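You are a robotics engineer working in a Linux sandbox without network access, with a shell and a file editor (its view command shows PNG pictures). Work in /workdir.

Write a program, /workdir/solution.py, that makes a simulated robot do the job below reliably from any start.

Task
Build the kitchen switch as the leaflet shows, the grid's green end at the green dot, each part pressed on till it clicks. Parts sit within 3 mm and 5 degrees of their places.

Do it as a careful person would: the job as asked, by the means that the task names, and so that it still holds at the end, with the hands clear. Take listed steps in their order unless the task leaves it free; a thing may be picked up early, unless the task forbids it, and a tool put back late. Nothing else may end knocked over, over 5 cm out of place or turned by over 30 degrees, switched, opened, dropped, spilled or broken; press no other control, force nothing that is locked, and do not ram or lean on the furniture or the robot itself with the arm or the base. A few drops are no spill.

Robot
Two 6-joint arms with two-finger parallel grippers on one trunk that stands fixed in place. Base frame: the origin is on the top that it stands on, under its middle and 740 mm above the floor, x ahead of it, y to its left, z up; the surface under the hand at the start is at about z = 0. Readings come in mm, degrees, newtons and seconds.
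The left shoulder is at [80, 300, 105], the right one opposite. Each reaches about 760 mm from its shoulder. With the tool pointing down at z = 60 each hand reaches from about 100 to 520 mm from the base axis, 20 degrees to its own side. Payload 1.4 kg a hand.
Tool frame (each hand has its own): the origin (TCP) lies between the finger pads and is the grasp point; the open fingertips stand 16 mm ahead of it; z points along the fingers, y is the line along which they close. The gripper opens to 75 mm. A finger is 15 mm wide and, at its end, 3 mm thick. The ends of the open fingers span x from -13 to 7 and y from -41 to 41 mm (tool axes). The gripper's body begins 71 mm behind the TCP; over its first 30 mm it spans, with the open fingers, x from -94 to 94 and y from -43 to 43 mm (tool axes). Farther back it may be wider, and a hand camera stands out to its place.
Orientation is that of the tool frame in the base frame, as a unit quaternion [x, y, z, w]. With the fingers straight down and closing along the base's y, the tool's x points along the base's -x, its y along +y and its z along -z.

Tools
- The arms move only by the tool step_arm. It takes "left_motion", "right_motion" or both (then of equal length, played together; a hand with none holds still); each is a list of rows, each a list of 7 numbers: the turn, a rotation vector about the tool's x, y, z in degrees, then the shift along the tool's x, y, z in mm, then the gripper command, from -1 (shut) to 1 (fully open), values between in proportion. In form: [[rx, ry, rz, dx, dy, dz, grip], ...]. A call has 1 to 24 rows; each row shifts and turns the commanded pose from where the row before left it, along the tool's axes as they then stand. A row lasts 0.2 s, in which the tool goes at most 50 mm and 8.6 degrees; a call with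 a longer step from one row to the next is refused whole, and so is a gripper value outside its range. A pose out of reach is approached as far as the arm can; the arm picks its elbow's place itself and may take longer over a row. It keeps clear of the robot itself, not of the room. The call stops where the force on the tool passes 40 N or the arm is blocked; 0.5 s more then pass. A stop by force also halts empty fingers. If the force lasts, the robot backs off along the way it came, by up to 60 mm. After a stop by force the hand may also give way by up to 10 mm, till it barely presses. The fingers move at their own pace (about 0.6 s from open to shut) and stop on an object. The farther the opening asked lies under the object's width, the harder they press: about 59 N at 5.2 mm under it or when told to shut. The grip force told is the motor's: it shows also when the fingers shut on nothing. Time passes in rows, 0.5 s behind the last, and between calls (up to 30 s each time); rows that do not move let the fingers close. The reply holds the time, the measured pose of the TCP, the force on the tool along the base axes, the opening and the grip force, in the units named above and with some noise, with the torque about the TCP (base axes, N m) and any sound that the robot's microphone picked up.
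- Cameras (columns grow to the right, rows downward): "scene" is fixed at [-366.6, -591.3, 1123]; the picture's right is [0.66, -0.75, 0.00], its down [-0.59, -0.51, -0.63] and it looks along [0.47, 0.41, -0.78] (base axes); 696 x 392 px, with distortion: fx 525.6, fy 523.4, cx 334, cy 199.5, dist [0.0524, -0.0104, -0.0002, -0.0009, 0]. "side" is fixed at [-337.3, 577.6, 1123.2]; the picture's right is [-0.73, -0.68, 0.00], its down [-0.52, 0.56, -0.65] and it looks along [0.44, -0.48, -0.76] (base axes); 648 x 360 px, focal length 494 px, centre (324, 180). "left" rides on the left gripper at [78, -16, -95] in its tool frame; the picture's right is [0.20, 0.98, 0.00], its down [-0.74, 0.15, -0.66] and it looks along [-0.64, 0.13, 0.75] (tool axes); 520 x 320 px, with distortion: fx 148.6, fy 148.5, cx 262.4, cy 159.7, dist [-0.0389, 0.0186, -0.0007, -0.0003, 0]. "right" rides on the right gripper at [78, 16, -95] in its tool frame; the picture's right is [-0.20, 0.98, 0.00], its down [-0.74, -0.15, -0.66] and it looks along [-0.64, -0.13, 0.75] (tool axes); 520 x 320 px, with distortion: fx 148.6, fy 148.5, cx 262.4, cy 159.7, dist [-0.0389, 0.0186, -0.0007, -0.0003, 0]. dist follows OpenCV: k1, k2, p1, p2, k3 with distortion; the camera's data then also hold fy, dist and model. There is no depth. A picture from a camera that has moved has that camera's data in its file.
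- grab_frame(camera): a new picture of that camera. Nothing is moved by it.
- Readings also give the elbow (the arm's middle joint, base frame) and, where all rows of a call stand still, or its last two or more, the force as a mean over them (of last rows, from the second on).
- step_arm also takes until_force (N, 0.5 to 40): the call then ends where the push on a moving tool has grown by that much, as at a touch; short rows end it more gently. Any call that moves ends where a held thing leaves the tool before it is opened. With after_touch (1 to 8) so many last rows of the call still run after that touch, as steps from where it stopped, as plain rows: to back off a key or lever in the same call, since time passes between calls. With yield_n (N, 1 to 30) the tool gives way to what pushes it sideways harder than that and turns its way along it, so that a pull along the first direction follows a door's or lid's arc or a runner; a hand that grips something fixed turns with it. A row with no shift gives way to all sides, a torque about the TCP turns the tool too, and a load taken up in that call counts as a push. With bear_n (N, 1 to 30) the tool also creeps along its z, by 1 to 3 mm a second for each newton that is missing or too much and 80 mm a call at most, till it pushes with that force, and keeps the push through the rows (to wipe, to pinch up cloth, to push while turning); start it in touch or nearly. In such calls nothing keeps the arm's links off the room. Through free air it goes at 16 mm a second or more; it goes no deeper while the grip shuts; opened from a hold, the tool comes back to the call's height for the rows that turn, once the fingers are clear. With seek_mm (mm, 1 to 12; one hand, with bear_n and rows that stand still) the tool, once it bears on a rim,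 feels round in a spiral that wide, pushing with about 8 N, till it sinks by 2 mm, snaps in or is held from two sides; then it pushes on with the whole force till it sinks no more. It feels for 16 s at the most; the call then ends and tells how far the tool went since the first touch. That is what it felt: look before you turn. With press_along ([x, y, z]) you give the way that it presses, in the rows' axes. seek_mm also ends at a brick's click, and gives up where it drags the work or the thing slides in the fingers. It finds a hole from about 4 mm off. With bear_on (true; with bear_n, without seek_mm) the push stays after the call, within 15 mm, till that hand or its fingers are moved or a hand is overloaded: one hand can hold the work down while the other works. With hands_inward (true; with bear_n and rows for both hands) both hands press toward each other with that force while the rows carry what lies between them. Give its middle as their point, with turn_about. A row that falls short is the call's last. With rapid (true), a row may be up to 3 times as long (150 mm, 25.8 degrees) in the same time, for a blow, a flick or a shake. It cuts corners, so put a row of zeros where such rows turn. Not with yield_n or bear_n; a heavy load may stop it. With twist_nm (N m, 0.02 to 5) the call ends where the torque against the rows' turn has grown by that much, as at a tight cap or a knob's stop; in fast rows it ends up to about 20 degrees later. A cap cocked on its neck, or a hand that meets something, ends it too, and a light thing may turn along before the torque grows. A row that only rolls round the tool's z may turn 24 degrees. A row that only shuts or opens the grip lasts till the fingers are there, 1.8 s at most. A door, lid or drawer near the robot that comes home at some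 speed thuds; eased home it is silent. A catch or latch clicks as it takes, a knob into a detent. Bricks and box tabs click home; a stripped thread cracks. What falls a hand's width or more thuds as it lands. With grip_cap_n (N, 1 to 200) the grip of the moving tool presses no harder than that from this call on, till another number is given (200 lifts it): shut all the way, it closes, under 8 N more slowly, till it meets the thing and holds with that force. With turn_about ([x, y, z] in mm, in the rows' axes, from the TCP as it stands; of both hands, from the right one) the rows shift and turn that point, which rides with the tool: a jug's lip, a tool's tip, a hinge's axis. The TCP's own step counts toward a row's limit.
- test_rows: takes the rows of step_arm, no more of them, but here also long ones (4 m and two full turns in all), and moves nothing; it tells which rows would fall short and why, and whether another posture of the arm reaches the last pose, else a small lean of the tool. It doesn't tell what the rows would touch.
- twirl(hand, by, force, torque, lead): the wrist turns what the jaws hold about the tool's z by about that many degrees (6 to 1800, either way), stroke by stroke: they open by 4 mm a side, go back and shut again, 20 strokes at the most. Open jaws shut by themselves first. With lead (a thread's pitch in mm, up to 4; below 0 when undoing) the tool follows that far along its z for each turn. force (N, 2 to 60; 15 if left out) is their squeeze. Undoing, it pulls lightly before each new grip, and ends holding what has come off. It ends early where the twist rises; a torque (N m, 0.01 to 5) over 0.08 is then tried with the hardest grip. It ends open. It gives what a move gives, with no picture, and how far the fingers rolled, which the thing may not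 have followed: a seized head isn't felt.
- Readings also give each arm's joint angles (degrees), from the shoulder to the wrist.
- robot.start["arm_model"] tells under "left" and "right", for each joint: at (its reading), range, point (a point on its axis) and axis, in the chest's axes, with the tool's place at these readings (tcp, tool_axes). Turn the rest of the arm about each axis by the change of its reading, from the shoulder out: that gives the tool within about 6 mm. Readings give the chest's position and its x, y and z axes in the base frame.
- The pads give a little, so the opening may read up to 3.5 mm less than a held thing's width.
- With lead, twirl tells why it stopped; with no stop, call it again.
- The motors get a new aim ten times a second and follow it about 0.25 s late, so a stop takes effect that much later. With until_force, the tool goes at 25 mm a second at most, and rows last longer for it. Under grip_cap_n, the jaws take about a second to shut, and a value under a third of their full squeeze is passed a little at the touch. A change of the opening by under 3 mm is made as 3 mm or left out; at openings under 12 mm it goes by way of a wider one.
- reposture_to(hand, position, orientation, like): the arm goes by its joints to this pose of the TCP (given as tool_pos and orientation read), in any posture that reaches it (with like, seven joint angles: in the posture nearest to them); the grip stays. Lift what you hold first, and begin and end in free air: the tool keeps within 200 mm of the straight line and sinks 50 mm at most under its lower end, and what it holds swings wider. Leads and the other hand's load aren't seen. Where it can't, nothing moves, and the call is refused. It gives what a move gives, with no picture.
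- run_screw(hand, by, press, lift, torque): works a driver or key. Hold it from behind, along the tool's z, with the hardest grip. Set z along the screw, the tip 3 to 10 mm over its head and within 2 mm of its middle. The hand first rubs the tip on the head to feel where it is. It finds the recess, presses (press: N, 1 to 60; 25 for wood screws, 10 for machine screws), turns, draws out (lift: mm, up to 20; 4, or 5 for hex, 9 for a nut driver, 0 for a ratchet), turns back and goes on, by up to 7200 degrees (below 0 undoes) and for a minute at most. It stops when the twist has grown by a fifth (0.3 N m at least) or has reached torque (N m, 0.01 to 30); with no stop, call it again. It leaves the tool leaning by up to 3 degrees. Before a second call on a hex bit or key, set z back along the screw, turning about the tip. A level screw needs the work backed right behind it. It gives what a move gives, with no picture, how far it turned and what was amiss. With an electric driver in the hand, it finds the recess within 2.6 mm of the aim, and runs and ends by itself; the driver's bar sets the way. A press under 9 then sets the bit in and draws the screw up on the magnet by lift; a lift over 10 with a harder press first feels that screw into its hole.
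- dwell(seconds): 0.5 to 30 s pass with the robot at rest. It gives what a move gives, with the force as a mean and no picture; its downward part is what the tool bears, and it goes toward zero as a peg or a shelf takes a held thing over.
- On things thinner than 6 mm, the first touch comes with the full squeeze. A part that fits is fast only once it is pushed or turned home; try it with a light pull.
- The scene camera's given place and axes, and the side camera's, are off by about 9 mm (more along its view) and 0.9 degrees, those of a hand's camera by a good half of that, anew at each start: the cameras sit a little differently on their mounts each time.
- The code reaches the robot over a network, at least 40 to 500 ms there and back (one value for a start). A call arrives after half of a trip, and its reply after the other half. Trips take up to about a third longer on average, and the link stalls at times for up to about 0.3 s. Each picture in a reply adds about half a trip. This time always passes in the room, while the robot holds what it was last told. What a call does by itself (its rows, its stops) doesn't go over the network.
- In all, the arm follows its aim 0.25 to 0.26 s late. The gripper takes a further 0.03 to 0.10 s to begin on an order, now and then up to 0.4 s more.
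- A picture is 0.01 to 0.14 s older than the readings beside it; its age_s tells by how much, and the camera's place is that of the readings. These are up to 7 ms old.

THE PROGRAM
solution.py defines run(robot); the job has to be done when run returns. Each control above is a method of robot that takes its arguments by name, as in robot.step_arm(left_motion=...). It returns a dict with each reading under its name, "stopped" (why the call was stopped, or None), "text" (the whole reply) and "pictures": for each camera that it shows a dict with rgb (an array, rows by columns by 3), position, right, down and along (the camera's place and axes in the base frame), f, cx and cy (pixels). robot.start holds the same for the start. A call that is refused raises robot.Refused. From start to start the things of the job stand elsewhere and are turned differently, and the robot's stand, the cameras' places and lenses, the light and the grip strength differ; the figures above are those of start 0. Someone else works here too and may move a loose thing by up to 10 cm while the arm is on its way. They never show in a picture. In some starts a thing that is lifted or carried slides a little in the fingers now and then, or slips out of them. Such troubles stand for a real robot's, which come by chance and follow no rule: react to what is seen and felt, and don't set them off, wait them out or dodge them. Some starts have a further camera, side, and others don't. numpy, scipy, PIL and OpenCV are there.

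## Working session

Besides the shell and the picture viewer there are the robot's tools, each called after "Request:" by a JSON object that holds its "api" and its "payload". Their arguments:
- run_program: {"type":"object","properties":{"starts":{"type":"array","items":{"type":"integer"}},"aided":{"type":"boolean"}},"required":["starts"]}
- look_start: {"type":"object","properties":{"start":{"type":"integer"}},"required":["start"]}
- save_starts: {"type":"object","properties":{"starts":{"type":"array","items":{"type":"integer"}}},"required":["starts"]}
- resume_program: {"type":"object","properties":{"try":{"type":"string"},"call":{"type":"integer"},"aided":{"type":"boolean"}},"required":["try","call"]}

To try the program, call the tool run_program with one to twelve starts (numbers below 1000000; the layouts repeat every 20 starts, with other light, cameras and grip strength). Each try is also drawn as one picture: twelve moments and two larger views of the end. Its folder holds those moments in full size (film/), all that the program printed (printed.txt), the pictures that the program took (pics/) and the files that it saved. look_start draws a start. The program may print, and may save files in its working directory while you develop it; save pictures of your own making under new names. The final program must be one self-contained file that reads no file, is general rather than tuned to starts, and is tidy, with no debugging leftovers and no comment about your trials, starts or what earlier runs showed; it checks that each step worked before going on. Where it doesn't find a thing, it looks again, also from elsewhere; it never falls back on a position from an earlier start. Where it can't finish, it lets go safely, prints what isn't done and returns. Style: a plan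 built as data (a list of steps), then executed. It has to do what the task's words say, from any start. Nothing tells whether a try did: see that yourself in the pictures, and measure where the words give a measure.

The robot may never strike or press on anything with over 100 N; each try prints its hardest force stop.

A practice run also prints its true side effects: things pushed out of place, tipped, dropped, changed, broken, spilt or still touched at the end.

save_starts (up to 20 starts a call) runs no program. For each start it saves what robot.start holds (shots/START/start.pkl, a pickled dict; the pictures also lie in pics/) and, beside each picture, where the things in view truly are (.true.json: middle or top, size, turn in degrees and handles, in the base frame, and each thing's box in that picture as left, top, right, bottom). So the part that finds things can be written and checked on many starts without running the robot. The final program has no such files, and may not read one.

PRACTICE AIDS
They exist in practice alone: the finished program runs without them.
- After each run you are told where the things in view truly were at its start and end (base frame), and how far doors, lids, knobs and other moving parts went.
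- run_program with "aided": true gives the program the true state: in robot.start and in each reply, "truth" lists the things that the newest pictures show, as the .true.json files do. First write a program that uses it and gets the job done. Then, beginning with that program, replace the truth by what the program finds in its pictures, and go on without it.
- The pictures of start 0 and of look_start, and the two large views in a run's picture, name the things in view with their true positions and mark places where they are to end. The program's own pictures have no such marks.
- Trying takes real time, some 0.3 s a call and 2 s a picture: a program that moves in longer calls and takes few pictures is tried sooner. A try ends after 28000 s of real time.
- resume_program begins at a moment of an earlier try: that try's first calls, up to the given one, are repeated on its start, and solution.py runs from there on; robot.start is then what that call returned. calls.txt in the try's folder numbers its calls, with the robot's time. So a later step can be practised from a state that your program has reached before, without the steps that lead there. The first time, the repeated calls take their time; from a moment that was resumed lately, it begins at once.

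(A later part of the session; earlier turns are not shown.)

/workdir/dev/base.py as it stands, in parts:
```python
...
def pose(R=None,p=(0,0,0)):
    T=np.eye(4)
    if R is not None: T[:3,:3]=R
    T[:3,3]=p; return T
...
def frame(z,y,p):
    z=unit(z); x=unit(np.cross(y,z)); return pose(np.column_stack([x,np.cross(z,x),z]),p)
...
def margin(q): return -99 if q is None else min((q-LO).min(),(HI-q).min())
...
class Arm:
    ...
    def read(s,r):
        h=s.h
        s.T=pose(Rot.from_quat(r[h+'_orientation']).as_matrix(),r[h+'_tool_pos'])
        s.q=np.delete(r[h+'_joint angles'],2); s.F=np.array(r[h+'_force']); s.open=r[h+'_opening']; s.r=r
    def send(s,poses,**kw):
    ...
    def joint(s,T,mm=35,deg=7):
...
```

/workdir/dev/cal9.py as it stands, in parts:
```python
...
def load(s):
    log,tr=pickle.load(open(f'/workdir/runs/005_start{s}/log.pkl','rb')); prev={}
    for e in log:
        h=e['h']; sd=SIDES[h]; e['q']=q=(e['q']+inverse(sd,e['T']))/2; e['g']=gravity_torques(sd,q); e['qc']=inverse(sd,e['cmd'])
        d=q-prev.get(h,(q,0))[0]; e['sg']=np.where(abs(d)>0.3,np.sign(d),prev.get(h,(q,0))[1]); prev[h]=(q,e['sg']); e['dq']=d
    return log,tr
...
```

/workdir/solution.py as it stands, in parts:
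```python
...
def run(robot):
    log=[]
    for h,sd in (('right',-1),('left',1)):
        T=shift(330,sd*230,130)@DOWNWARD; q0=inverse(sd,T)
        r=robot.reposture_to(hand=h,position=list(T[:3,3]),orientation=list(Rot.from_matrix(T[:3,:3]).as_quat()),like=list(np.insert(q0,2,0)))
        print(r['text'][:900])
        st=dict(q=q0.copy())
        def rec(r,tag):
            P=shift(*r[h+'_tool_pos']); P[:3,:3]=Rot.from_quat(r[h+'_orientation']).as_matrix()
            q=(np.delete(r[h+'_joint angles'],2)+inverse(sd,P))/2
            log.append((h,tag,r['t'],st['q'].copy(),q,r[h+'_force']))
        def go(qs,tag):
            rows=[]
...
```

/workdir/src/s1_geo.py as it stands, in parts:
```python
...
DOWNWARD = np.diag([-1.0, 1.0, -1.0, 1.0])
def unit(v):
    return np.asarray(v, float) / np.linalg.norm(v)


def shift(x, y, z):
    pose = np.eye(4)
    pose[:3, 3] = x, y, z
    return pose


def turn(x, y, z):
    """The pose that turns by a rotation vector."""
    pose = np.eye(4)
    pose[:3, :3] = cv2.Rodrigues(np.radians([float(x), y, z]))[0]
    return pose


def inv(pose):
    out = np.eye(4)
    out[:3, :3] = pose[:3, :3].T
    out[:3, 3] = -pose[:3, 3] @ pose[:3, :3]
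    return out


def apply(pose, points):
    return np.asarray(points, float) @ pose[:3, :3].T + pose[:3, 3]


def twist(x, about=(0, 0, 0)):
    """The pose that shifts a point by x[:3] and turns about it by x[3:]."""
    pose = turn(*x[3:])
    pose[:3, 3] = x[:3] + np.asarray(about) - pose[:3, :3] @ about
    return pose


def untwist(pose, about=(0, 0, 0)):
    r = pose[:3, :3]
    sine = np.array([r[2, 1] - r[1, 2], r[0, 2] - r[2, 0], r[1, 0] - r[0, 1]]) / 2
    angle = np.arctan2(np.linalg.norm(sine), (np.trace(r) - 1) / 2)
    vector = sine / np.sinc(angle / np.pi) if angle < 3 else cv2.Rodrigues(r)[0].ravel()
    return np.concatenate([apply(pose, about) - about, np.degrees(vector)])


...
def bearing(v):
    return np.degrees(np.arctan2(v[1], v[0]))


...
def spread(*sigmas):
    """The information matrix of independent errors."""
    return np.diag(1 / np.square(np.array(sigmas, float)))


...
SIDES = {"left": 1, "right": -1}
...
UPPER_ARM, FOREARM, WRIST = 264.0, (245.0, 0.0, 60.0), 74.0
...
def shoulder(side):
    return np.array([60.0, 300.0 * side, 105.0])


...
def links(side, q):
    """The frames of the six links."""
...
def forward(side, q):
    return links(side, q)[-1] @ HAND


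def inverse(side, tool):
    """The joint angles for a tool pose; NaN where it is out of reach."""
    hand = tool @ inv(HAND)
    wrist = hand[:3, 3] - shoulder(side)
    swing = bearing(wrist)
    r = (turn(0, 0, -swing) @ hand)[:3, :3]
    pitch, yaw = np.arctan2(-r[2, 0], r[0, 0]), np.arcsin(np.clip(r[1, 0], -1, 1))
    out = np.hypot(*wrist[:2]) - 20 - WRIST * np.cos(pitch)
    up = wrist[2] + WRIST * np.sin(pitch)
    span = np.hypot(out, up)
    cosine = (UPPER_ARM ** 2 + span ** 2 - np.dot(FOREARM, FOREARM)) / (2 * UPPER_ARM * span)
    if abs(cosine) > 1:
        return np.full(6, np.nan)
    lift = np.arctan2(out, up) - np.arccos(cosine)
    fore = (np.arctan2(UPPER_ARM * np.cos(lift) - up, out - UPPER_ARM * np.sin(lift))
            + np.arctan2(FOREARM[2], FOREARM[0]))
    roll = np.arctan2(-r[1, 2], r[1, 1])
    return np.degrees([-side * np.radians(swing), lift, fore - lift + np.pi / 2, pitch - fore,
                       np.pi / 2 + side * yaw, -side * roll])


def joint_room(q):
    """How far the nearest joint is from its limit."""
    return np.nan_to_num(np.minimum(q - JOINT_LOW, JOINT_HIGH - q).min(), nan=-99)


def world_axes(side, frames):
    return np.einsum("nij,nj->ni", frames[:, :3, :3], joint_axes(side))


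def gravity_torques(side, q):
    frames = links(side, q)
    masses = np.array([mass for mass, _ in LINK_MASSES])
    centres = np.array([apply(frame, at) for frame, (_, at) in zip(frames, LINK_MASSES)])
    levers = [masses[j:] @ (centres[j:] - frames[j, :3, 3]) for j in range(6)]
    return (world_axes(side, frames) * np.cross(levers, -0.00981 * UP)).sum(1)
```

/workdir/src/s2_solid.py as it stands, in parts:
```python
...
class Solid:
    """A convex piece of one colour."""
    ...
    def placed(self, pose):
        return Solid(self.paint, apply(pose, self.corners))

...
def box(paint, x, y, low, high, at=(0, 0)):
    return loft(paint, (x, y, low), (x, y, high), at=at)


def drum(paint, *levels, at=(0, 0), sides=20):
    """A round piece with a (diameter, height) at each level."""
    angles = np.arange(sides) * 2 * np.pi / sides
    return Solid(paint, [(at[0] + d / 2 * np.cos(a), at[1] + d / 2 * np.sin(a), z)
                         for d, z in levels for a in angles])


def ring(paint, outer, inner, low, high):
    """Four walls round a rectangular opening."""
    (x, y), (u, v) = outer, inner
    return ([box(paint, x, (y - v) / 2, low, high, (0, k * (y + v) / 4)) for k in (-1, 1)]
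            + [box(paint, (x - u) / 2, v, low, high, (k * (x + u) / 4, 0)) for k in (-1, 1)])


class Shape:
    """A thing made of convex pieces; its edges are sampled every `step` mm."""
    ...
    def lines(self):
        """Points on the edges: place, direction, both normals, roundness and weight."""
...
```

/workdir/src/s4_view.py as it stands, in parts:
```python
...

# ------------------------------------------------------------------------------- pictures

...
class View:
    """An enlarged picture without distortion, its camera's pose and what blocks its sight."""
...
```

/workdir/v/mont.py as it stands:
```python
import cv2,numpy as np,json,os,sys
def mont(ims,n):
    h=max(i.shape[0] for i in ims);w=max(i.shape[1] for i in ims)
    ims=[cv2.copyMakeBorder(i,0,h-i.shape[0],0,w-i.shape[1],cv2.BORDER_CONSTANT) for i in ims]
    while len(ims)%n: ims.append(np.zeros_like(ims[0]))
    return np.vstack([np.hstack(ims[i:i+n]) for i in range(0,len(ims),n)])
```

```bash
cd /workdir
cd src; cat > s3_models.py <<'E'
from s2_solid import *  # DEV


BOARD_TOP, BLOCK_TOP = 9.0, 45.0

BLOCK = Shape(ring("beige", (230, 140), (117.6, 45.6), 32, BLOCK_TOP) + ring("wood", (230, 140), (117.6, 45.6), 0, 32)
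              + ring("grey", (117.6, 45.6), (111.6, 39.6), 0, BLOCK_TOP) + [box("grey", 111.6, 39.6, 0, 9)]
              + [drum("green", (15.6, BLOCK_TOP), (15.6, BLOCK_TOP + 0.1), at=(-92, 0))], 3)
MODULE_BOARD = Shape([box("wood", 200, 220, 1, BOARD_TOP)]
                     + [wall.placed(shift(55, 50, 0)) for wall in ring("wood", (32, 40), (10.6, 18.4), BOARD_TOP, 25)], 3)
FRAME_BOARD = Shape([box("wood", 200, 220, 1, BOARD_TOP)]
                    + [box("wood", 8, 54, BOARD_TOP, 17, (k * 55.4, 45)) for k in (-1, 1)], 3)

# The hand, in the tool's frame. A finger's levels: z, far x, inner y and outer y beyond half the opening.
FINGER = np.array([(15.5, -1, -0.85, 3.1), (6.8, -11.4, -0.25, 4.1), (-11.2, -29.6, 0.95, 7.5),
                   (-53.3, -68, 3.8, 25.4), (-75, -94, 5.3, 25.4)])
FINGER_FRONT = 5.8
MOUNTS = {1: shift(78, -16, -94.5) @ turn(-34.35, -28, 74.7), -1: shift(78, 16, -94.5) @ turn(-29.5, -36.3, 96.85)}
FULL_OPENING = 75.0


def finger_solids(opening, levels, grown=0.0):
    return [Solid("dark", [(x, k * (opening / 2 + y), z + grown) for z, back, inner, outer in pair
                           for x in (back - grown, FINGER_FRONT + grown) for y in (inner - grown, outer + grown)])
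            for k in (-1, 1) for pair in zip(levels, levels[1:])]


@lru_cache(maxsize=8)
def finger_outline(opening):
    """The fingers with only those edges that their own camera sees well."""
    shape = Shape(finger_solids(opening, FINGER[:-1]), 2)
    place, along = shape.lines[:2]
    keep = ((place[:, 0] > -5) | (place[:, 2] > -36)) & ((np.abs(along[:, 2]) > 0.3) | (place[:, 2] > 12))
    shape.lines = [column[keep] for column in shape.lines]
    return shape


@lru_cache(maxsize=64)
def hand_blind(opening, grown):
    """What of the hand blocks its camera's sight."""
    return Shape(finger_solids(opening, FINGER, grown) + [box("dark", 104, 150, -200, -68, (-42, 0))], 9)


@lru_cache(maxsize=256)
def hand_balls(side, opening):
    """Balls (x, y, z, radius) that cover the hand, with more to spare far from its tip."""
    balls = []
    for z in (16, 13, 10, 6.5, 3, -1, -5, -10, -16, -23, -31, -41, -53, -65, -75):
        back, inner, outer = (np.interp(-z, -FINGER[:, 0], FINGER[:, i]) for i in (1, 2, 3))
        count = 2 + int((FINGER_FRONT - back) / (6 - min(z, 0) / 5))
        balls += [(x, k * (opening / 2 + y), z, 0) for x in np.linspace(back - 1, FINGER_FRONT + 0.5, count)
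                  for y in (max(inner, 0), outer) for k in (-1, 1)]
    balls += [(x, y, -86, 16) for x in np.linspace(-78, -2, 5) for y in np.linspace(-32, 32, 4)]
    balls += [(-44, 0, z, 36) for z in (-115, -140, -165)]
    camera = MOUNTS[side][:3, 3]
    balls += [(*camera, 24)] + [(*camera + (np.array([-15, 0, -125]) - camera) * t, 9) for t in (0.3, 0.45, 0.6, 0.8)]
    balls = np.array(balls)
    balls[:, 3] += 0.025 * np.linalg.norm(balls[:, :3] - (0, 0, 10), axis=1)
    return balls
E
cat > s6_arm.py <<'E'
from s4_view import *  # DEV


# ----------------------------------------------------------------------------------- arms

# An arm's errors: joint offsets, flex per N m, play, the camera's seat and the arm's stand.
OFFSETS, FLEX, PLAY, SEAT, STAND = (slice(6 * i, 6 * i + 6) for i in range(5))
USUAL_ERRORS = np.concatenate([np.zeros(6), [0, 0.05, 0.05, 0.4, 0.4, 0], [-0.16, -0.08, -0.04, -0.04, -0.06, -0.04],
                               np.zeros(12)])
ERROR_SIZES = np.concatenate([np.full(6, 2.2), [0.01, 0.08, 0.2, 0.3, 0.4, 0.4], np.full(6, 0.06),
                              [5, 4, 6, 0.6, 0.6, 0.6], [3, 3, 2, 1, 1, 0.1]])
USUAL_FRICTION = np.array([0.4, 1.15, 0.9, 0.8, 0.8, 0.65])
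LANDING_SCATTER = 0.12


class Trouble(Exception):
    """A step went wrong in a way that a new attempt may mend."""


def rotation_of(quaternion):
    axis, w = np.array(quaternion[:3]), quaternion[3]
    return turn(*unit(axis) * 2 * np.degrees(np.arctan2(np.linalg.norm(axis), w)))


def quaternion_of(pose):
    vector = np.radians(untwist(pose)[3:])
    half = np.linalg.norm(vector) / 2
    return [*map(float, unit(vector) * np.sin(half)), float(np.cos(half))]


def jacobian(side, q, point):
    """Shift of a point and turn of the tool for one degree of each joint."""
    frames = links(side, q)
    axes = world_axes(side, frames)
    return np.hstack([np.radians(np.cross(axes, point - frames[:, :3, 3])), axes]).T


class Posture:
    """What the motors read, and which way each joint turned last."""

    def __init__(self, side, joints, ways):
        self.side, self.joints, self.ways = side, joints, ways
        self.torques = gravity_torques(side, joints)

    def true_joints(self, errors):
        return self.joints + errors[OFFSETS] + errors[FLEX] * self.torques + errors[PLAY] * self.ways

    def tool(self, errors):
        return twist(errors[STAND], shoulder(self.side)) @ forward(self.side, self.true_joints(errors))


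def camera_seat(side, errors):
    return twist(errors[SEAT], MOUNTS[side][:3, 3]) @ MOUNTS[side]


class Arm:
    """One arm: its readings, its calibration and joint moves that allow for friction."""

    def __init__(self, robot, name):
        self.robot, self.name, self.side = robot, name, SIDES[name]
        self.errors = USUAL_ERRORS.copy()
        self.friction = {way: USUAL_FRICTION.copy() for way in (-1, 1)}
        self.posture, self.held, self.grasp = None, None, None
        self.read(robot.start)
        self.aim, self.asked_opening = self.joints, FULL_OPENING

    def read(self, reply):
        reading = {key: np.array(reply[f"{self.name}_{key}"])
                   for key in ("joint angles", "tool_pos", "orientation", "opening", "force")}
        joints = np.delete(reading["joint angles"], 2)
        tool = forward(self.side, joints)
        miss = np.concatenate([reading["tool_pos"] - tool[:3, 3],
                               untwist(rotation_of(reading["orientation"]) @ inv(tool))[3:]])
        slopes, trust = jacobian(self.side, joints, tool[:3, 3]), spread(0.1, 0.1, 0.1, 0.07, 0.07, 0.07)
        joints = joints + np.linalg.solve(slopes.T @ trust @ slopes + spread(*[0.05] * 6), slopes.T @ trust @ miss)
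        ways = np.zeros(6) if self.posture is None else np.clip(self.posture.ways + (joints - self.joints) / 0.15, -1, 1)
        self.posture, self.joints = Posture(self.side, joints, ways), joints
        self.opening, self.force = float(reading["opening"]), reading["force"]

    @property
    def tool(self):
        return self.posture.tool(self.errors)

    def tool_at(self, joints):
        return Posture(self.side, joints, np.zeros(6)).tool(self.errors)

    def joints_for(self, tool):
        """The readings at which the tool truly has this pose."""
        true = inverse(self.side, inv(twist(self.errors[STAND], shoulder(self.side))) @ tool)
        if np.isnan(true).any():
            return true
        joints = true - self.errors[OFFSETS]
        return joints - self.errors[FLEX] * gravity_torques(self.side, joints)

    def look(self):
        picture = self.robot.grab_frame(camera=self.name)["pictures"][self.name]
        seat = camera_seat(self.side, self.errors)
        view = View(picture, self.tool @ seat, [(hand_blind(round(self.opening), 1.5), inv(seat))])
        view.arm, view.posture, view.opening = self, self.posture, self.opening
        return view

    def resync(self):
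        """Sets the commanded pose to where the arm is."""
        tool = forward(self.side, self.joints)
        self.aim = self.joints
        try:
            self.read(self.robot.reposture_to(hand=self.name, position=tool[:3, 3].tolist(), orientation=quaternion_of(tool),
                                              like=np.insert(self.joints, 2, 0).tolist()))
        except self.robot.Refused:
            pass

    def send(self, aims, **options):
        """Plays joint aims as rows; returns the last reply."""
        grip = 2 * self.asked_opening / FULL_OPENING - 1
        for first in range(0, len(aims), 24):
            rows = []
            for aim in aims[first:first + 24]:
                step = untwist(inv(forward(self.side, self.aim)) @ forward(self.side, aim))
                rows.append([*step[3:].tolist(), *step[:3].tolist(), float(grip)])
                self.aim = aim
            reply = self.robot.step_arm(**{self.name + "_motion": rows}, **options)
            self.read(reply)
            if reply["stopped"]:
                self.aim = self.joints
                break
            if "out of reach" in reply["text"]:
                self.resync()
                raise Trouble(f"the {self.name} arm fell short of its path")
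        return reply

    def timed(self, path, speed):
        """Rows along a joint path that start and end gently; speed in mm a row."""
        tools = [forward(self.side, q) for q in path]
        steps = [max(distance, 5.5 * angle) for distance, angle in map(apart, tools, tools[1:])]
        along = np.concatenate([[0], np.cumsum(steps)])
        count = int(along[-1] / speed) + 3
        pace = np.minimum(np.minimum(np.arange(count), np.arange(count)[::-1]) + 0.6, 2.2)
        marks = np.cumsum(pace) / pace.sum() * along[-1]
        return np.column_stack([np.interp(marks, along, column) for column in np.transpose(path)])

    def follow(self, path, speed=30.0, **options):
        """Moves through joint readings, each joint aimed ahead by its friction; then relaxes."""
        start = self.joints
        rows = self.timed([start, *path], speed)
        ways, aims, stuck_at = np.zeros(6), [], start
        for i, row in enumerate(rows):
            ahead = rows[min(i + 1, len(rows) - 1)] - stuck_at
            ways = np.where(np.abs(ahead) > 0.1, np.sign(ahead), ways)
            stuck_at = np.where(ways * (row - stuck_at) > 0, row, stuck_at)
            aims.append(row + (ways > 0) * self.friction[1] - (ways < 0) * self.friction[-1])
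        reply = self.send(aims + [aims[-1]] * 2 + [rows[-1] + self.slant] * 2, **options)
        if not reply["stopped"] and not options:
            short = np.clip((rows[-1] - self.joints) * ways, -0.3, 0.3) * (np.abs(rows[-1] - start) > 0.7)
            for way in (-1, 1):
                self.friction[way] += 0.4 * short * (ways == way)
        return reply

    @property
    def slant(self):
        """The lead of the aim at which a joint is equally easy to turn either way."""
        return (self.friction[1] - self.friction[-1]) / 2

    def set_opening(self, opening, **options):
        self.asked_opening = opening
        return self.send([self.aim], **options)

    def balls(self, joints, opening):
        """Balls that cover the hand and those that cover the arm up to it, in the room."""
        tool = self.tool_at(joints)
        hand = hand_balls(self.side, round(opening))
        frames = links(self.side, joints + self.errors[OFFSETS])
        wrist = [(*apply(frames[3], (x, 0, z)), 42) for x, z in ((0, 0), (WRIST, 0), (WRIST, 50))]
        forearm = [(*apply(frames[2], (x, 0, 55)), 38) for x in range(0, 220, 40)]
        upper = [(*apply(frames[1], (0, 0, z)), 45) for z in range(0, 280, 38)]
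        return np.column_stack([apply(tool, hand[:, :3]), hand[:, 3]]), np.array(wrist + forearm), np.array(upper)
E
cat > s7_room.py <<'E'
from s6_arm import *  # DEV


# ------------------------------------------------------------------------ room and routes

class Thing:
    """Something on the table: its shape and, once found, its pose."""

    def __init__(self, name, shape, pose=None):
        self.name, self.shape, self.pose = name, shape, pose

    @property
    def middle(self):
        return apply(self.pose, self.shape.middle)


ROBOT_FEET = Shape([drum("dark", (110, 0), (110, 900), sides=8)]
                   + [piece for y in (-300, 300) for piece in (drum("dark", (110, 0), (110, 150), at=(60, y), sides=8),
                                                               box("dark", 110, 230, 0, 25, (60, y)))], 50)
# Till the room has been seen, the hands keep above the work and out of the table's far side.
UNSEEN = Shape([box("dark", 2000, 2000, 0, 60), Solid("dark", [(x + 0.4 * z, y, z) for x in (425, 900)
                                                              for y in (-900, 900) for z in (0, 300)])], 50)
ROOMY = 40.0


def gap_to(balls, shape, pose):
    """The least distance of some balls from a shape, told up to ROOMY."""
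    near = np.linalg.norm(balls[:, :3] - apply(pose, shape.middle), axis=1) - balls[:, 3] < shape.radius + ROOMY
    gaps = shape.gaps(apply(inv(pose), balls[near, :3])).min(-1) - balls[near, 3]
    return gaps.min(initial=ROOMY)


def gap_between(some, others):
    distances = np.linalg.norm(some[:, None, :3] - others[:, :3], axis=2)
    return (distances - some[:, 3:] - others[:, 3]).min()


class Room:
    """What the arms have to keep clear of."""

    def __init__(self, arms):
        self.arms, self.things, self.unseen = arms, [], True

    def obstacles(self, but=()):
        held = [arm.held for arm in self.arms]
        known = [(thing.shape, thing.pose) for thing in self.things
                 if thing.pose is not None and thing not in but and thing not in held]
        return known + [(UNSEEN, np.eye(4))] * self.unseen

    def gauge(self, arm, opening=None, obstacles=None, load=None):
        """A function that tells how clear an arm's posture is; the load is (shape, pose in the hand)."""
        opening = arm.opening if opening is None else opening
        obstacles = self.obstacles() if obstacles is None else obstacles
        other, = (each for each in self.arms if each is not arm)
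        hand, *limbs = other.balls(other.joints, other.opening)
        other_balls = np.vstack([hand[::7] + (0, 0, 0, 15), hand[-8:], *limbs])
        cargo = np.zeros((0, 3)) if load is None else apply(load[1], load[0].lines[0][::3])

        def clearance(joints):
            if joint_room(joints) < 2:
                return -99.0
            hand, forearm, upper = arm.balls(joints, opening)
            coarse = np.vstack([hand[::15], hand[-28:], forearm[:3]])
            own = min(gap_between(coarse, upper), gap_between(np.vstack([coarse, forearm]), other_balls) - 10,
                      gap_to(coarse, ROBOT_FEET, np.eye(4)))
            balls = np.vstack([hand, forearm, np.pad(apply(arm.tool_at(joints), cargo), ((0, 0), (0, 1)))])
            return min(own - 5, (balls[:, 2] - balls[:, 3]).min(), *(gap_to(balls, *thing) for thing in obstacles))

        return clearance

    def route(self, arm, goal, margin):
        """A joint path to the goal, arched as little as will keep the margin."""
        clearance = self.gauge(arm, load=arm.held and (arm.held.shape, arm.grasp))
        start = arm.joints
        t = np.linspace(0, 1, int(np.abs(goal - start).max() / 3) + 14)[:, None]
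        from_end = np.minimum(t, 1 - t)
        ends = np.where(t < 0.5, clearance(start), clearance(goal))
        needed = np.minimum(margin, ends - 1 + margin * from_end / 0.2)[:, 0]
        best = (-np.inf, None)
        for lift, stretch in sorted(itertools.product((0, 4, 9, 16, 26, 38), (0, 8, 18, -10)), key=np.linalg.norm):
            wait = 0.15 if lift or stretch else 0.0
            path = start + (goal - start) * np.clip((t - wait) / (1 - 2 * wait), 0, 1)
            path = path - np.sin(np.minimum(from_end / 0.25, 1) * np.pi / 2) * (0, lift, stretch, 0, 0, 0)
            spare = np.inf
            for joints, need in zip(path, needed):
                spare = min(spare, clearance(joints) - need)
                if spare < best[0]:
                    break
            if spare >= 0:
                return path
            best = max(best, (spare, path), key=lambda pair: pair[0])
        if best[0] < -0.6 * margin:
            raise Trouble(f"the {arm.name} arm has no clear way")
        return best[1]

    def travel(self, arm, goal, margin=12.0):
        reply = arm.follow(self.route(arm, goal, margin))
        if reply["stopped"]:
            raise Trouble(f"the {arm.name} arm was stopped on its way: {reply['stopped']}")

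    def park(self, arm):
        self.travel(arm, arm.joints_for(shift(290, 390 * arm.side, 210) @ turn(0, 0, 20 * arm.side) @ DOWNWARD))

    def viewpoints(self, arm, target, distances, count, lean, margin=12.0):
        """Unlike postures from which the hand's camera sees a point, in a handy order."""
        random, clearance = np.random.default_rng(len(self.things) + int(abs(arm.joints).sum())), self.gauge(arm)
        swing, found = bearing(target - shoulder(arm.side)), []
        for _ in range(150 * count):
            yaw, pitch, roll = random.uniform(-1, 1, 3) * (115, lean, lean)
            tool = turn(0, 0, swing + yaw) @ turn(0, pitch, 0) @ turn(roll, 0, 0) @ DOWNWARD
            sight = unit((random.uniform(-0.45, -0.25), random.uniform(-0.2, 0.2), 1)) * random.uniform(*distances)
            tool[:3, 3] = target - tool[:3, :3] @ (MOUNTS[arm.side][:3, 3] + sight)
            joints = arm.joints_for(tool)
            if joint_room(joints) > 4 and clearance(joints) >= margin:
                found.append(joints)
            if len(found) == 8 * count:
                break
        weights = np.array([1.5, 1.5, 1.5, 1, 1.5, 0.6])
        chosen = found[:1]
        while found and len(chosen) < count:
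            chosen.append(max(found, key=lambda q: np.linalg.norm((q - chosen) * weights, axis=1).min()))
        ordered = [arm.joints]
        while chosen:
            ordered.append(chosen.pop(int(np.linalg.norm((chosen - ordered[-1]) * weights, axis=1).argmin())))
        return ordered[1:]
E
cd ..; cat > dev/collect2.py <<'E'
import sys,pickle,time;sys.path[:0]=['/workdir/src']
from s7_room import *
def run(robot):
    tr={t['name']:t for t in robot.start['truth']}; log=[]; mv=[]
    arms=[Arm(robot,h) for h in SIDES]; room=Room(arms)
    def snap(A,tag):
        log.append(dict(h=A.name,p=robot.grab_frame(camera=A.name)['pictures'][A.name],q=A.joints,ways=A.posture.ways,open=A.opening,tag=tag))
    def go(A,q):
        q0=A.joints
        try: room.travel(A,q,15)
        except Trouble as e: print(e,q0.round(),q.round()); return False
        mv.append((A.name,q0,q,A.joints,A.friction[1].copy(),A.friction[-1].copy())); return True
    for A in arms: A.resync(); room.park(A)
    for A,nm in zip(arms,('switch frame board','switch module board')):
        for y in (400,250,100):
            T=shift(290,y*A.side,140); T=T@turn(0,0,bearing(T[:3,3]-shoulder(A.side))*.5)@DOWNWARD
            if go(A,A.joints_for(T)): snap(A,'scan')
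        for q in room.viewpoints(A,np.r_[tr['switch mounting block']['centre'][:2],45],(160,260),10,38,15):
            if go(A,q): snap(A,'block')
        for q in room.viewpoints(A,np.r_[tr[nm]['centre'][:2],15],(200,260),7,22,15):
            if go(A,q): snap(A,'board')
        A.set_opening(34); snap(A,'open'); A.set_opening(75)
        room.park(A)
    pickle.dump((log,tr,mv,robot.start['pictures']),open('log.pkl','wb')); print(len(log),time.process_time())
E
cp dev/collect2.py solution.py
cat > dev/fake.py <<'E'
from dbg import *
class Fake:
    class Refused(Exception): pass
    def __init__(s,start=0):
        import json
        s.start=pickle.load(open(f'/workdir/shots/{start}/start.pkl','rb')); s.start['truth']=json.load(open(f'/workdir/shots/{start}/pics/000_scene.true.json'))['things']
        s.T={h:forward(sd,np.delete(s.start[h+'_joint angles'],2)) for h,sd in SIDES.items()}; s.op=dict(left=75,right=75); s.t=0; s.n=0
    def reply(s):
        r=dict(text='',stopped=None,t=s.t); s.n+=1
        for h,sd in SIDES.items():
            T=s.T[h]; r.update({h+'_joint angles':list(np.insert(inverse(sd,T),2,0)),h+'_tool_pos':list(T[:3,3]),h+'_orientation':list(Rot.from_matrix(T[:3,:3]).as_quat()),h+'_opening':s.op[h],h+'_force':[0,0,0]})
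        return r
    def reposture_to(s,**k): return s.reply()
    def grab_frame(s,camera): return dict(pictures=s.start['pictures'])
    def step_arm(s,**k):
        for h in SIDES:
            for r in k.get(h+'_motion',[]):
                if np.linalg.norm(r[:3])>8.6 or np.linalg.norm(r[3:6])>50: print('TOO LONG',np.array(r))
                s.T[h]=s.T[h]@twist(np.r_[r[3:6],r[:3]]); s.op[h]=(r[6]+1)*37.5; s.t+=.2
        s.t+=.7; return s.reply()
E
cd /tmp; time python3 -c "
import sys;sys.path[:0]=['/workdir/dev']
from fake import *
import collect2
for s in (0,14):
  r=Fake(s); collect2.run(r); print(r.t,r.n)
"
```

```text
Traceback (most recent call last):
  File "<string>", line 6, in <module>
    r=Fake(s); collect2.run(r); print(r.t,r.n)
               ~~~~~~~~~~~~^^^
  File "/workdir/dev/collect2.py", line 13, in run
    for A in arms: A.resync(); room.park(A)
                               ~~~~~~~~~^^^
  File "/workdir/src/s7_room.py", line 102, in park
    self.travel(arm, arm.joints_for(shift(290, 390 * arm.side, 210) @ turn(0, 0, 20 * arm.side) @ DOWNWARD))
    ~~~~~~~~~~~^^^^^^^^^^^^^^^^^^^^^^^^^^^^^^^^^^^^^^^^^^^^^^^^^^^^^^^^^^^^^^^^^^^^^^^^^^^^^^^^^^^^^^^^^^^^^
  File "/workdir/src/s7_room.py", line 97, in travel
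    reply = arm.follow(self.route(arm, goal, margin))
                       ~~~~~~~~~~^^^^^^^^^^^^^^^^^^^
  File "/workdir/src/s7_room.py", line 93, in route
    raise Trouble(f"the {arm.name} arm has no clear way")
s6_arm.Trouble: the left arm has no clear way

real	0m0.678s
user	0m0.774s
sys	0m0.052s
```

```bash
cd /workdir; python3 - <<'E'
s=open('src/s7_room.py').read()
s=s.replace("arm.joints_for(shift(290, 390 * arm.side, 210) @ turn(0, 0, 20 * arm.side) @ DOWNWARD))","PARKED)").replace("ROOMY = 40.0","ROOMY = 40.0\nPARKED = np.array([-20.0, 0, 82, 82, 90, 0])")
open('src/s7_room.py','w').write(s)
E
cd /tmp; time python3 -c "
import sys;sys.path[:0]=['/workdir/dev']
from fake import *
import collect2
print(forward(1,collect2.PARKED))
for s in (0,14):
  r=Fake(s); collect2.run(r); print(r.t,r.n)
"
```

```text
[[ -0.9   -0.34   0.26 321.43]
 [ -0.33   0.94   0.09 395.15]
 [ -0.28   0.    -0.96 219.39]
 [  0.     0.     0.     1.  ]]
42 3.584775952
214.39999999999685 60
42 7.282389389
218.79999999999663 60
real	0m7.154s
user	0m7.323s
sys	0m0.032s
```

Request:
{"api": "run_program", "payload": {"starts": [0,1,2,3,4,5,6,9,11,14,16,19], "aided": true}}

```text
start 0: the program ran to its end; ended at 240 s after 102 calls; force stops 0; side effects: none; picture: runs/008_start0/film.png
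truly, at the start (base frame, mm): switch mounting block middle [295.0, -37.0, 23.0], turned -43.0 degrees; switch grid middle [424.0, 296.0, 17.0], turned -108.0 degrees; dimmer module middle [266.0, -375.0, 21.0], turned 112.0 degrees; black switch module middle [319.0, -360.0, 20.0], turned -7.0 degrees; red switch module middle [227.0, -316.0, 20.0], turned -164.0 degrees; fuse module middle [436.0, -293.0, 20.0], turned -44.0 degrees; switch cover plate middle [263.0, 181.0, 16.0], turned -4.0 degrees; fuse carrier middle [418.0, -340.0, 16.0], turned -111.0 degrees; dimmer knob middle [397.0, -390.0, 12.0], turned -150.0 degrees; switch module board middle [330.0, -280.0, 13.0], turned -90.0 degrees; switch frame board middle [340.0, 233.0, 9.0], turned -87.0 degrees; switch leaflet middle [583.0, -17.0, 133.0], turned -91.0 degrees
truly, at the end (base frame, mm): switch mounting block middle [295.0, -37.0, 23.0], turned -43.0 degrees; switch grid middle [424.0, 296.0, 17.0], turned -108.0 degrees; dimmer module middle [266.0, -375.0, 21.0], turned 112.0 degrees; black switch module middle [319.0, -360.0, 20.0], turned -7.0 degrees; red switch module middle [227.0, -316.0, 20.0], turned -164.0 degrees; fuse module middle [436.0, -293.0, 20.0], turned -44.0 degrees; switch cover plate middle [263.0, 181.0, 16.0], turned -4.0 degrees; fuse carrier middle [418.0, -340.0, 16.0], turned -111.0 degrees; dimmer knob middle [397.0, -390.0, 12.0], turned -150.0 degrees; switch module board middle [330.0, -280.0, 13.0], turned -90.0 degrees; switch frame board middle [340.0, 233.0, 9.0], turned -87.0 degrees
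42 4.346642319

start 1: the program ran to its end; ended at 245 s after 101 calls; force stops 0; side effects: none; picture: runs/008_start1/film.png
truly, at the start (base frame, mm): switch mounting block middle [244.0, -83.0, 23.0], turned 154.0 degrees; switch grid middle [388.0, 257.0, 16.0], turned 71.0 degrees; dimmer module middle [227.0, -416.0, 21.0], turned -19.0 degrees; black switch module middle [433.0, -424.0, 20.0], turned -98.0 degrees; red switch module middle [425.0, -290.0, 20.0], turned 41.0 degrees; fuse module middle [327.0, -432.0, 20.0], turned -123.0 degrees; switch cover plate middle [221.0, 241.0, 16.0], turned 44.0 degrees; fuse carrier middle [276.0, -352.0, 16.0], turned 166.0 degrees; dimmer knob middle [222.0, -314.0, 17.0], turned 29.0 degrees; switch module board middle [331.0, -337.0, 13.0], turned -90.0 degrees; switch frame board middle [292.0, 212.0, 9.0], turned -84.0 degrees; switch leaflet middle [561.0, 8.0, 133.0], turned -88.0 degrees
truly, at the end (base frame, mm): switch mounting block middle [244.0, -83.0, 23.0], turned 154.0 degrees; switch grid middle [388.0, 257.0, 16.0], turned 71.0 degrees; dimmer module middle [227.0, -416.0, 21.0], turned -19.0 degrees; black switch module middle [433.0, -424.0, 20.0], turned -98.0 degrees; red switch module middle [425.0, -290.0, 20.0], turned 41.0 degrees; fuse module middle [327.0, -432.0, 20.0], turned -123.0 degrees; switch cover plate middle [221.0, 241.0, 16.0], turned 44.0 degrees; fuse carrier middle [276.0, -352.0, 16.0], turned 166.0 degrees; dimmer knob middle [222.0, -314.0, 17.0], turned 29.0 degrees; switch module board middle [331.0, -337.0, 13.0], turned -90.0 degrees; switch frame board middle [292.0, 212.0, 9.0], turned -84.0 degrees
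42 3.77304554

start 2: the program ran to its end; ended at 213 s after 96 calls; force stops 0; side effects: none; picture: runs/008_start2/film.png
truly, at the start (base frame, mm): switch mounting block middle [346.0, 111.0, 23.0], turned -9.0 degrees; switch grid middle [418.0, 374.0, 17.0], turned -92.0 degrees; dimmer module middle [264.0, -121.0, 21.0], turned 62.0 degrees; black switch module middle [235.0, -271.0, 20.0], turned 15.0 degrees; red switch module middle [405.0, -124.0, 20.0], turned -98.0 degrees; fuse module middle [426.0, -209.0, 20.0], turned 163.0 degrees; switch cover plate middle [248.0, 391.0, 16.0], turned 141.0 degrees; fuse carrier middle [376.0, -278.0, 16.0], turned 87.0 degrees; dimmer knob middle [279.0, -235.0, 17.0], turned 158.0 degrees; switch frame board middle [331.0, 344.0, 9.0], turned -77.0 degrees; switch module board middle [333.0, -192.0, 13.0], turned -94.0 degrees; switch leaflet middle [594.0, 55.0, 133.0], turned -91.0 degrees
truly, at the end (base frame, mm): switch mounting block middle [346.0, 111.0, 23.0], turned -9.0 degrees; switch grid middle [418.0, 374.0, 17.0], turned -92.0 degrees; dimmer module middle [264.0, -121.0, 21.0], turned 62.0 degrees; black switch module middle [235.0, -271.0, 20.0], turned 15.0 degrees; red switch module middle [405.0, -124.0, 20.0], turned -98.0 degrees; fuse module middle [426.0, -209.0, 20.0], turned 163.0 degrees; switch cover plate middle [248.0, 391.0, 16.0], turned 141.0 degrees; fuse carrier middle [376.0, -278.0, 16.0], turned 87.0 degrees; dimmer knob middle [279.0, -235.0, 17.0], turned 158.0 degrees; switch frame board middle [331.0, 344.0, 9.0], turned -77.0 degrees; switch module board middle [333.0, -192.0, 13.0], turned -94.0 degrees; switch leaflet middle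 [594.0, 55.0, 133.0], turned -91.0 degrees
42 3.45174476

start 3: the program ran to its end; ended at 221 s after 100 calls; force stops 0; side effects: none; picture: runs/008_start3/film.png
truly, at the start (base frame, mm): switch mounting block middle [244.0, 11.0, 23.0], turned 180.0 degrees; switch grid middle [343.0, 311.0, 18.0], turned -73.0 degrees; dimmer module middle [378.0, -324.0, 21.0], turned 11.0 degrees; black switch module middle [289.0, -254.0, 20.0], turned 172.0 degrees; red switch module middle [254.0, -197.0, 20.0], turned -69.0 degrees; fuse module middle [317.0, -321.0, 20.0], turned -18.0 degrees; switch cover plate middle [191.0, 242.0, 16.0], turned 54.0 degrees; fuse carrier middle [280.0, -158.0, 16.0], turned -86.0 degrees; dimmer knob middle [226.0, -142.0, 17.0], turned -17.0 degrees; switch frame board middle [292.0, 269.0, 9.0], turned -94.0 degrees; switch module board middle [288.0, -237.0, 13.0], turned -87.0 degrees; switch leaflet middle [548.0, 11.0, 133.0], turned -92.0 degrees
truly, at the end (base frame, mm): switch mounting block middle [244.0, 11.0, 23.0], turned 180.0 degrees; switch grid middle [343.0, 311.0, 18.0], turned -73.0 degrees; dimmer module middle [378.0, -324.0, 21.0], turned 11.0 degrees; black switch module middle [289.0, -254.0, 20.0], turned 172.0 degrees; red switch module middle [254.0, -197.0, 20.0], turned -69.0 degrees; fuse module middle [317.0, -321.0, 20.0], turned -18.0 degrees; switch cover plate middle [191.0, 242.0, 16.0], turned 54.0 degrees; switch frame board middle [292.0, 269.0, 9.0], turned -94.0 degrees; switch module board middle [288.0, -237.0, 13.0], turned -87.0 degrees
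the right arm has no clear way [ 81.  25.  69.  80. 121. -37.] [ 73.   5.  92.  81. 114. 108.]
41 5.310011353

start 4: the program ran to its end; ended at 238 s after 98 calls; force stops 0; side effects: none; picture: runs/008_start4/film.png
truly, at the start (base frame, mm): switch mounting block middle [230.0, 36.0, 23.0], turned 5.0 degrees; switch grid middle [394.0, 260.0, 14.0], turned -96.0 degrees; dimmer module middle [236.0, -208.0, 21.0], turned 144.0 degrees; black switch module middle [425.0, -105.0, 20.0], turned 150.0 degrees; red switch module middle [373.0, -278.0, 17.0], turned -78.0 degrees; fuse module middle [263.0, -112.0, 20.0], turned 0.0 degrees; switch cover plate middle [270.0, 403.0, 16.0], turned 121.0 degrees; fuse carrier middle [393.0, -165.0, 16.0], turned 77.0 degrees; dimmer knob middle [439.0, -204.0, 17.0], turned 83.0 degrees; switch frame board middle [340.0, 356.0, 9.0], turned -88.0 degrees; switch module board middle [335.0, -168.0, 13.0], turned -86.0 degrees; switch leaflet middle [586.0, 52.0, 133.0], turned -93.0 degrees
truly, at the end (base frame, mm): switch mounting block middle [230.0, 36.0, 23.0], turned 5.0 degrees; switch grid middle [394.0, 260.0, 14.0], turned -96.0 degrees; dimmer module middle [236.0, -208.0, 21.0], turned 144.0 degrees; black switch module middle [425.0, -105.0, 20.0], turned 150.0 degrees; red switch module middle [373.0, -278.0, 17.0], turned -78.0 degrees; fuse module middle [263.0, -112.0, 20.0], turned 0.0 degrees; switch cover plate middle [270.0, 403.0, 16.0], turned 121.0 degrees; fuse carrier middle [393.0, -165.0, 16.0], turned 77.0 degrees; dimmer knob middle [439.0, -204.0, 17.0], turned 83.0 degrees; switch frame board middle [340.0, 356.0, 9.0], turned -88.0 degrees; switch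 module board middle [335.0, -168.0, 13.0], turned -86.0 degrees; switch leaflet middle [586.0, 52.0, 133.0], turned -93.0 degrees
42 4.310366992

start 5: the program ran to its end; ended at 206 s after 99 calls; force stops 0; side effects: none; picture: runs/008_start5/film.png
truly, at the start (base frame, mm): switch mounting block middle [252.0, 80.0, 23.0], turned -166.0 degrees; switch grid middle [374.0, 393.0, 16.0], turned -131.0 degrees; dimmer module middle [338.0, -160.0, 21.0], turned -104.0 degrees; black switch module middle [428.0, -278.0, 20.0], turned 0.0 degrees; red switch module middle [309.0, -91.0, 20.0], turned -157.0 degrees; fuse module middle [274.0, -294.0, 16.0], turned -90.0 degrees; switch cover plate middle [225.0, 313.0, 16.0], turned -132.0 degrees; fuse carrier middle [369.0, -197.0, 16.0], turned 61.0 degrees; dimmer knob middle [436.0, -119.0, 17.0], turned -139.0 degrees; switch frame board middle [318.0, 371.0, 9.0], turned -77.0 degrees; switch module board middle [330.0, -180.0, 13.0], turned -90.0 degrees; switch leaflet middle [601.0, -10.0, 133.0], turned -91.0 degrees
truly, at the end (base frame, mm): switch mounting block middle [252.0, 80.0, 23.0], turned -166.0 degrees; switch grid middle [374.0, 393.0, 16.0], turned -131.0 degrees; dimmer module middle [338.0, -160.0, 21.0], turned -104.0 degrees; black switch module middle [428.0, -278.0, 20.0], turned 0.0 degrees; red switch module middle [309.0, -91.0, 20.0], turned -157.0 degrees; fuse module middle [274.0, -294.0, 16.0], turned -90.0 degrees; switch cover plate middle [225.0, 313.0, 16.0], turned -132.0 degrees; fuse carrier middle [369.0, -197.0, 16.0], turned 61.0 degrees; dimmer knob middle [436.0, -119.0, 17.0], turned -139.0 degrees; switch frame board middle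 [318.0, 371.0, 9.0], turned -77.0 degrees; switch module board middle [330.0, -180.0, 13.0], turned -90.0 degrees
42 3.359315565

start 6: the program ran to its end; ended at 256 s after 101 calls; force stops 0; side effects: none; picture: runs/008_start6/film.png
truly, at the start (base frame, mm): switch mounting block middle [249.0, -115.0, 23.0], turned -30.0 degrees; switch grid middle [364.0, 132.0, 19.0], turned -94.0 degrees; dimmer module middle [341.0, -484.0, 19.0], turned -104.0 degrees; black switch module middle [299.0, -399.0, 20.0], turned 134.0 degrees; red switch module middle [373.0, -295.0, 20.0], turned 110.0 degrees; fuse module middle [412.0, -486.0, 17.0], turned -78.0 degrees; switch cover plate middle [279.0, 222.0, 16.0], turned 92.0 degrees; fuse carrier middle [420.0, -405.0, 16.0], turned 101.0 degrees; dimmer knob middle [225.0, -257.0, 10.0], turned -178.0 degrees; switch module board middle [319.0, -377.0, 13.0], turned -89.0 degrees; switch leaflet middle [583.0, -222.0, 133.0], turned -93.0 degrees; switch frame board middle [314.0, 135.0, 9.0], turned -94.0 degrees
truly, at the end (base frame, mm): switch mounting block middle [249.0, -115.0, 23.0], turned -30.0 degrees; switch grid middle [364.0, 132.0, 19.0], turned -94.0 degrees; dimmer module middle [341.0, -484.0, 19.0], turned -104.0 degrees; black switch module middle [299.0, -399.0, 20.0], turned 134.0 degrees; red switch module middle [373.0, -295.0, 20.0], turned 110.0 degrees; fuse module middle [412.0, -486.0, 17.0], turned -78.0 degrees; switch cover plate middle [279.0, 222.0, 16.0], turned 92.0 degrees; fuse carrier middle [420.0, -405.0, 16.0], turned 101.0 degrees; dimmer knob middle [225.0, -257.0, 10.0], turned -178.0 degrees; switch module board middle [319.0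, -377.0, 13.0], turned -89.0 degrees; switch frame board middle [314.0, 135.0, 9.0], turned -94.0 degrees; switch leaflet middle [583.0, -222.0, 133.0], turned -93.0 degrees
42 4.436328402

start 9: the program ran to its end; ended at 217 s after 103 calls; force stops 0; side effects: none; picture: runs/008_start9/film.png
truly, at the start (base frame, mm): switch mounting block middle [236.0, -79.0, 23.0], turned -38.0 degrees; switch grid middle [432.0, 200.0, 16.0], turned 81.0 degrees; dimmer module middle [248.0, -423.0, 21.0], turned 24.0 degrees; black switch module middle [310.0, -430.0, 20.0], turned -142.0 degrees; red switch module middle [331.0, -330.0, 20.0], turned -167.0 degrees; fuse module middle [437.0, -265.0, 20.0], turned 14.0 degrees; switch cover plate middle [227.0, 213.0, 16.0], turned 135.0 degrees; fuse carrier middle [385.0, -424.0, 16.0], turned 13.0 degrees; dimmer knob middle [296.0, -273.0, 17.0], turned -68.0 degrees; switch module board middle [346.0, -337.0, 13.0], turned -83.0 degrees; switch frame board middle [330.0, 170.0, 9.0], turned -90.0 degrees; switch leaflet middle [603.0, -53.0, 133.0], turned -89.0 degrees
truly, at the end (base frame, mm): switch mounting block middle [236.0, -79.0, 23.0], turned -38.0 degrees; switch grid middle [432.0, 200.0, 16.0], turned 81.0 degrees; dimmer module middle [248.0, -423.0, 21.0], turned 24.0 degrees; black switch module middle [310.0, -430.0, 20.0], turned -142.0 degrees; red switch module middle [331.0, -330.0, 20.0], turned -167.0 degrees; fuse module middle [437.0, -265.0, 20.0], turned 14.0 degrees; switch cover plate middle [227.0, 213.0, 16.0], turned 135.0 degrees; fuse carrier middle [385.0, -424.0, 16.0], turned 13.0 degrees; dimmer knob middle [296.0, -273.0, 17.0], turned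 -68.0 degrees; switch module board middle [346.0, -337.0, 13.0], turned -83.0 degrees; switch frame board middle [330.0, 170.0, 9.0], turned -90.0 degrees
42 3.71341105

start 11: the program ran to its end; ended at 198 s after 97 calls; force stops 0; side effects: none; picture: runs/008_start11/film.png
truly, at the start (base frame, mm): switch mounting block middle [251.0, -36.0, 23.0], turned -13.0 degrees; switch grid middle [402.0, 144.0, 18.0], turned 77.0 degrees; dimmer module middle [304.0, -220.0, 21.0], turned -163.0 degrees; black switch module middle [309.0, -388.0, 20.0], turned 125.0 degrees; red switch module middle [227.0, -322.0, 20.0], turned 179.0 degrees; fuse module middle [391.0, -305.0, 20.0], turned -44.0 degrees; switch cover plate middle [261.0, 239.0, 16.0], turned -32.0 degrees; fuse carrier middle [438.0, -249.0, 16.0], turned -87.0 degrees; dimmer knob middle [327.0, -288.0, 17.0], turned -134.0 degrees; switch module board middle [336.0, -303.0, 13.0], turned -94.0 degrees; switch frame board middle [339.0, 220.0, 9.0], turned -107.0 degrees; switch leaflet middle [594.0, -29.0, 133.0], turned -91.0 degrees
truly, at the end (base frame, mm): switch mounting block middle [251.0, -36.0, 23.0], turned -13.0 degrees; switch grid middle [402.0, 144.0, 18.0], turned 77.0 degrees; dimmer module middle [304.0, -220.0, 21.0], turned -163.0 degrees; black switch module middle [309.0, -388.0, 20.0], turned 125.0 degrees; red switch module middle [227.0, -322.0, 20.0], turned 179.0 degrees; fuse module middle [391.0, -305.0, 20.0], turned -44.0 degrees; switch cover plate middle [261.0, 239.0, 16.0], turned -32.0 degrees; fuse carrier middle [438.0, -249.0, 16.0], turned -87.0 degrees; dimmer knob middle [327.0, -288.0, 17.0], turned -134.0 degrees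; switch module board middle [336.0, -303.0, 13.0], turned -94.0 degrees; switch frame board middle [339.0, 220.0, 9.0], turned -107.0 degrees
42 4.635385343

start 14: the program ran to its end; ended at 241 s after 102 calls; force stops 0; side effects: none; picture: runs/008_start14/film.png
truly, at the start (base frame, mm): switch mounting block middle [258.0, -55.0, 23.0], turned -6.0 degrees; switch grid middle [346.0, 244.0, 18.0], turned -119.0 degrees; dimmer module middle [253.0, -326.0, 21.0], turned -115.0 degrees; black switch module middle [354.0, -344.0, 20.0], turned -92.0 degrees; red switch module middle [276.0, -430.0, 20.0], turned 36.0 degrees; fuse module middle [266.0, -231.0, 18.0], turned 103.0 degrees; switch cover plate middle [185.0, 181.0, 16.0], turned 179.0 degrees; fuse carrier middle [201.0, -362.0, 16.0], turned -171.0 degrees; dimmer knob middle [358.0, -426.0, 17.0], turned -119.0 degrees; switch frame board middle [268.0, 179.0, 9.0], turned -86.0 degrees; switch module board middle [273.0, -339.0, 13.0], turned -85.0 degrees; switch leaflet middle [530.0, -121.0, 133.0], turned -91.0 degrees
truly, at the end (base frame, mm): switch mounting block middle [258.0, -55.0, 23.0], turned -6.0 degrees; switch grid middle [346.0, 244.0, 18.0], turned -119.0 degrees; dimmer module middle [203.0, -297.0, 21.0], turned -120.0 degrees; black switch module middle [354.0, -344.0, 20.0], turned -92.0 degrees; red switch module middle [276.0, -430.0, 20.0], turned 36.0 degrees; fuse module middle [266.0, -231.0, 18.0], turned 103.0 degrees; switch cover plate middle [185.0, 181.0, 16.0], turned 179.0 degrees; fuse carrier middle [201.0, -362.0, 16.0], turned -171.0 degrees; dimmer knob middle [358.0, -426.0, 17.0], turned -119.0 degrees; switch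 module board middle [273.0, -339.0, 13.0], turned -85.0 degrees; switch frame board middle [268.0, 179.0, 9.0], turned -86.0 degrees; switch leaflet middle [530.0, -121.0, 133.0], turned -91.0 degrees
42 5.362209323

start 16: the program ran to its end; ended at 206 s after 101 calls; force stops 0; side effects: none; picture: runs/008_start16/film.png
truly, at the start (base frame, mm): switch mounting block middle [346.0, -5.0, 23.0], turned 172.0 degrees; switch grid middle [413.0, 183.0, 18.0], turned 138.0 degrees; dimmer module middle [226.0, -364.0, 21.0], turned -24.0 degrees; black switch module middle [333.0, -290.0, 20.0], turned -18.0 degrees; red switch module middle [322.0, -208.0, 20.0], turned 126.0 degrees; fuse module middle [281.0, -280.0, 20.0], turned -172.0 degrees; switch cover plate middle [235.0, 221.0, 16.0], turned 37.0 degrees; fuse carrier middle [416.0, -207.0, 16.0], turned 60.0 degrees; dimmer knob middle [262.0, -212.0, 17.0], turned -142.0 degrees; switch frame board middle [339.0, 240.0, 9.0], turned -94.0 degrees; switch module board middle [328.0, -269.0, 13.0], turned -91.0 degrees; switch leaflet middle [590.0, -30.0, 133.0], turned -90.0 degrees
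truly, at the end (base frame, mm): switch mounting block middle [346.0, -5.0, 23.0], turned 172.0 degrees; switch grid middle [413.0, 183.0, 18.0], turned 138.0 degrees; dimmer module middle [226.0, -364.0, 21.0], turned -24.0 degrees; black switch module middle [333.0, -290.0, 20.0], turned -18.0 degrees; red switch module middle [322.0, -208.0, 20.0], turned 126.0 degrees; fuse module middle [281.0, -280.0, 20.0], turned -172.0 degrees; switch cover plate middle [235.0, 221.0, 16.0], turned 37.0 degrees; fuse carrier middle [416.0, -207.0, 16.0], turned 60.0 degrees; dimmer knob middle [262.0, -212.0, 17.0], turned -142.0 degrees; switch module board middle [328.0, -269.0, 13.0], turned -91.0 degrees; switch frame board middle [339.0, 240.0, 9.0], turned -94.0 degrees
42 3.374390505

start 19: the program ran to its end; ended at 218 s after 100 calls; force stops 0; side effects: none; picture: runs/008_start19/film.png
truly, at the start (base frame, mm): switch mounting block middle [310.0, 70.0, 23.0], turned -90.0 degrees; switch grid middle [417.0, 365.0, 12.0], turned -157.0 degrees; dimmer module middle [274.0, -99.0, 21.0], turned -108.0 degrees; black switch module middle [229.0, -214.0, 20.0], turned 73.0 degrees; red switch module middle [434.0, -142.0, 20.0], turned 42.0 degrees; fuse module middle [230.0, -291.0, 17.0], turned -79.0 degrees; switch cover plate middle [320.0, 247.0, 16.0], turned 2.0 degrees; fuse carrier middle [358.0, -202.0, 16.0], turned -147.0 degrees; dimmer knob middle [319.0, -244.0, 17.0], turned 134.0 degrees; switch frame board middle [324.0, 340.0, 9.0], turned -89.0 degrees; switch module board middle [330.0, -180.0, 13.0], turned -90.0 degrees; switch leaflet middle [584.0, 19.0, 133.0], turned -93.0 degrees
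truly, at the end (base frame, mm): switch mounting block middle [310.0, 70.0, 23.0], turned -90.0 degrees; switch grid middle [417.0, 365.0, 12.0], turned -157.0 degrees; dimmer module middle [274.0, -99.0, 21.0], turned -108.0 degrees; black switch module middle [229.0, -214.0, 20.0], turned 73.0 degrees; red switch module middle [434.0, -142.0, 20.0], turned 42.0 degrees; fuse module middle [230.0, -291.0, 17.0], turned -79.0 degrees; switch cover plate middle [320.0, 247.0, 16.0], turned 2.0 degrees; fuse carrier middle [358.0, -202.0, 16.0], turned -147.0 degrees; dimmer knob middle [319.0, -244.0, 17.0], turned 134.0 degrees; switch frame board middle [324.0, 340.0, 9.0], turned -89.0 degrees; switch module board middle [330.0, -180.0, 13.0], turned -90.0 degrees
42 3.380202574
```

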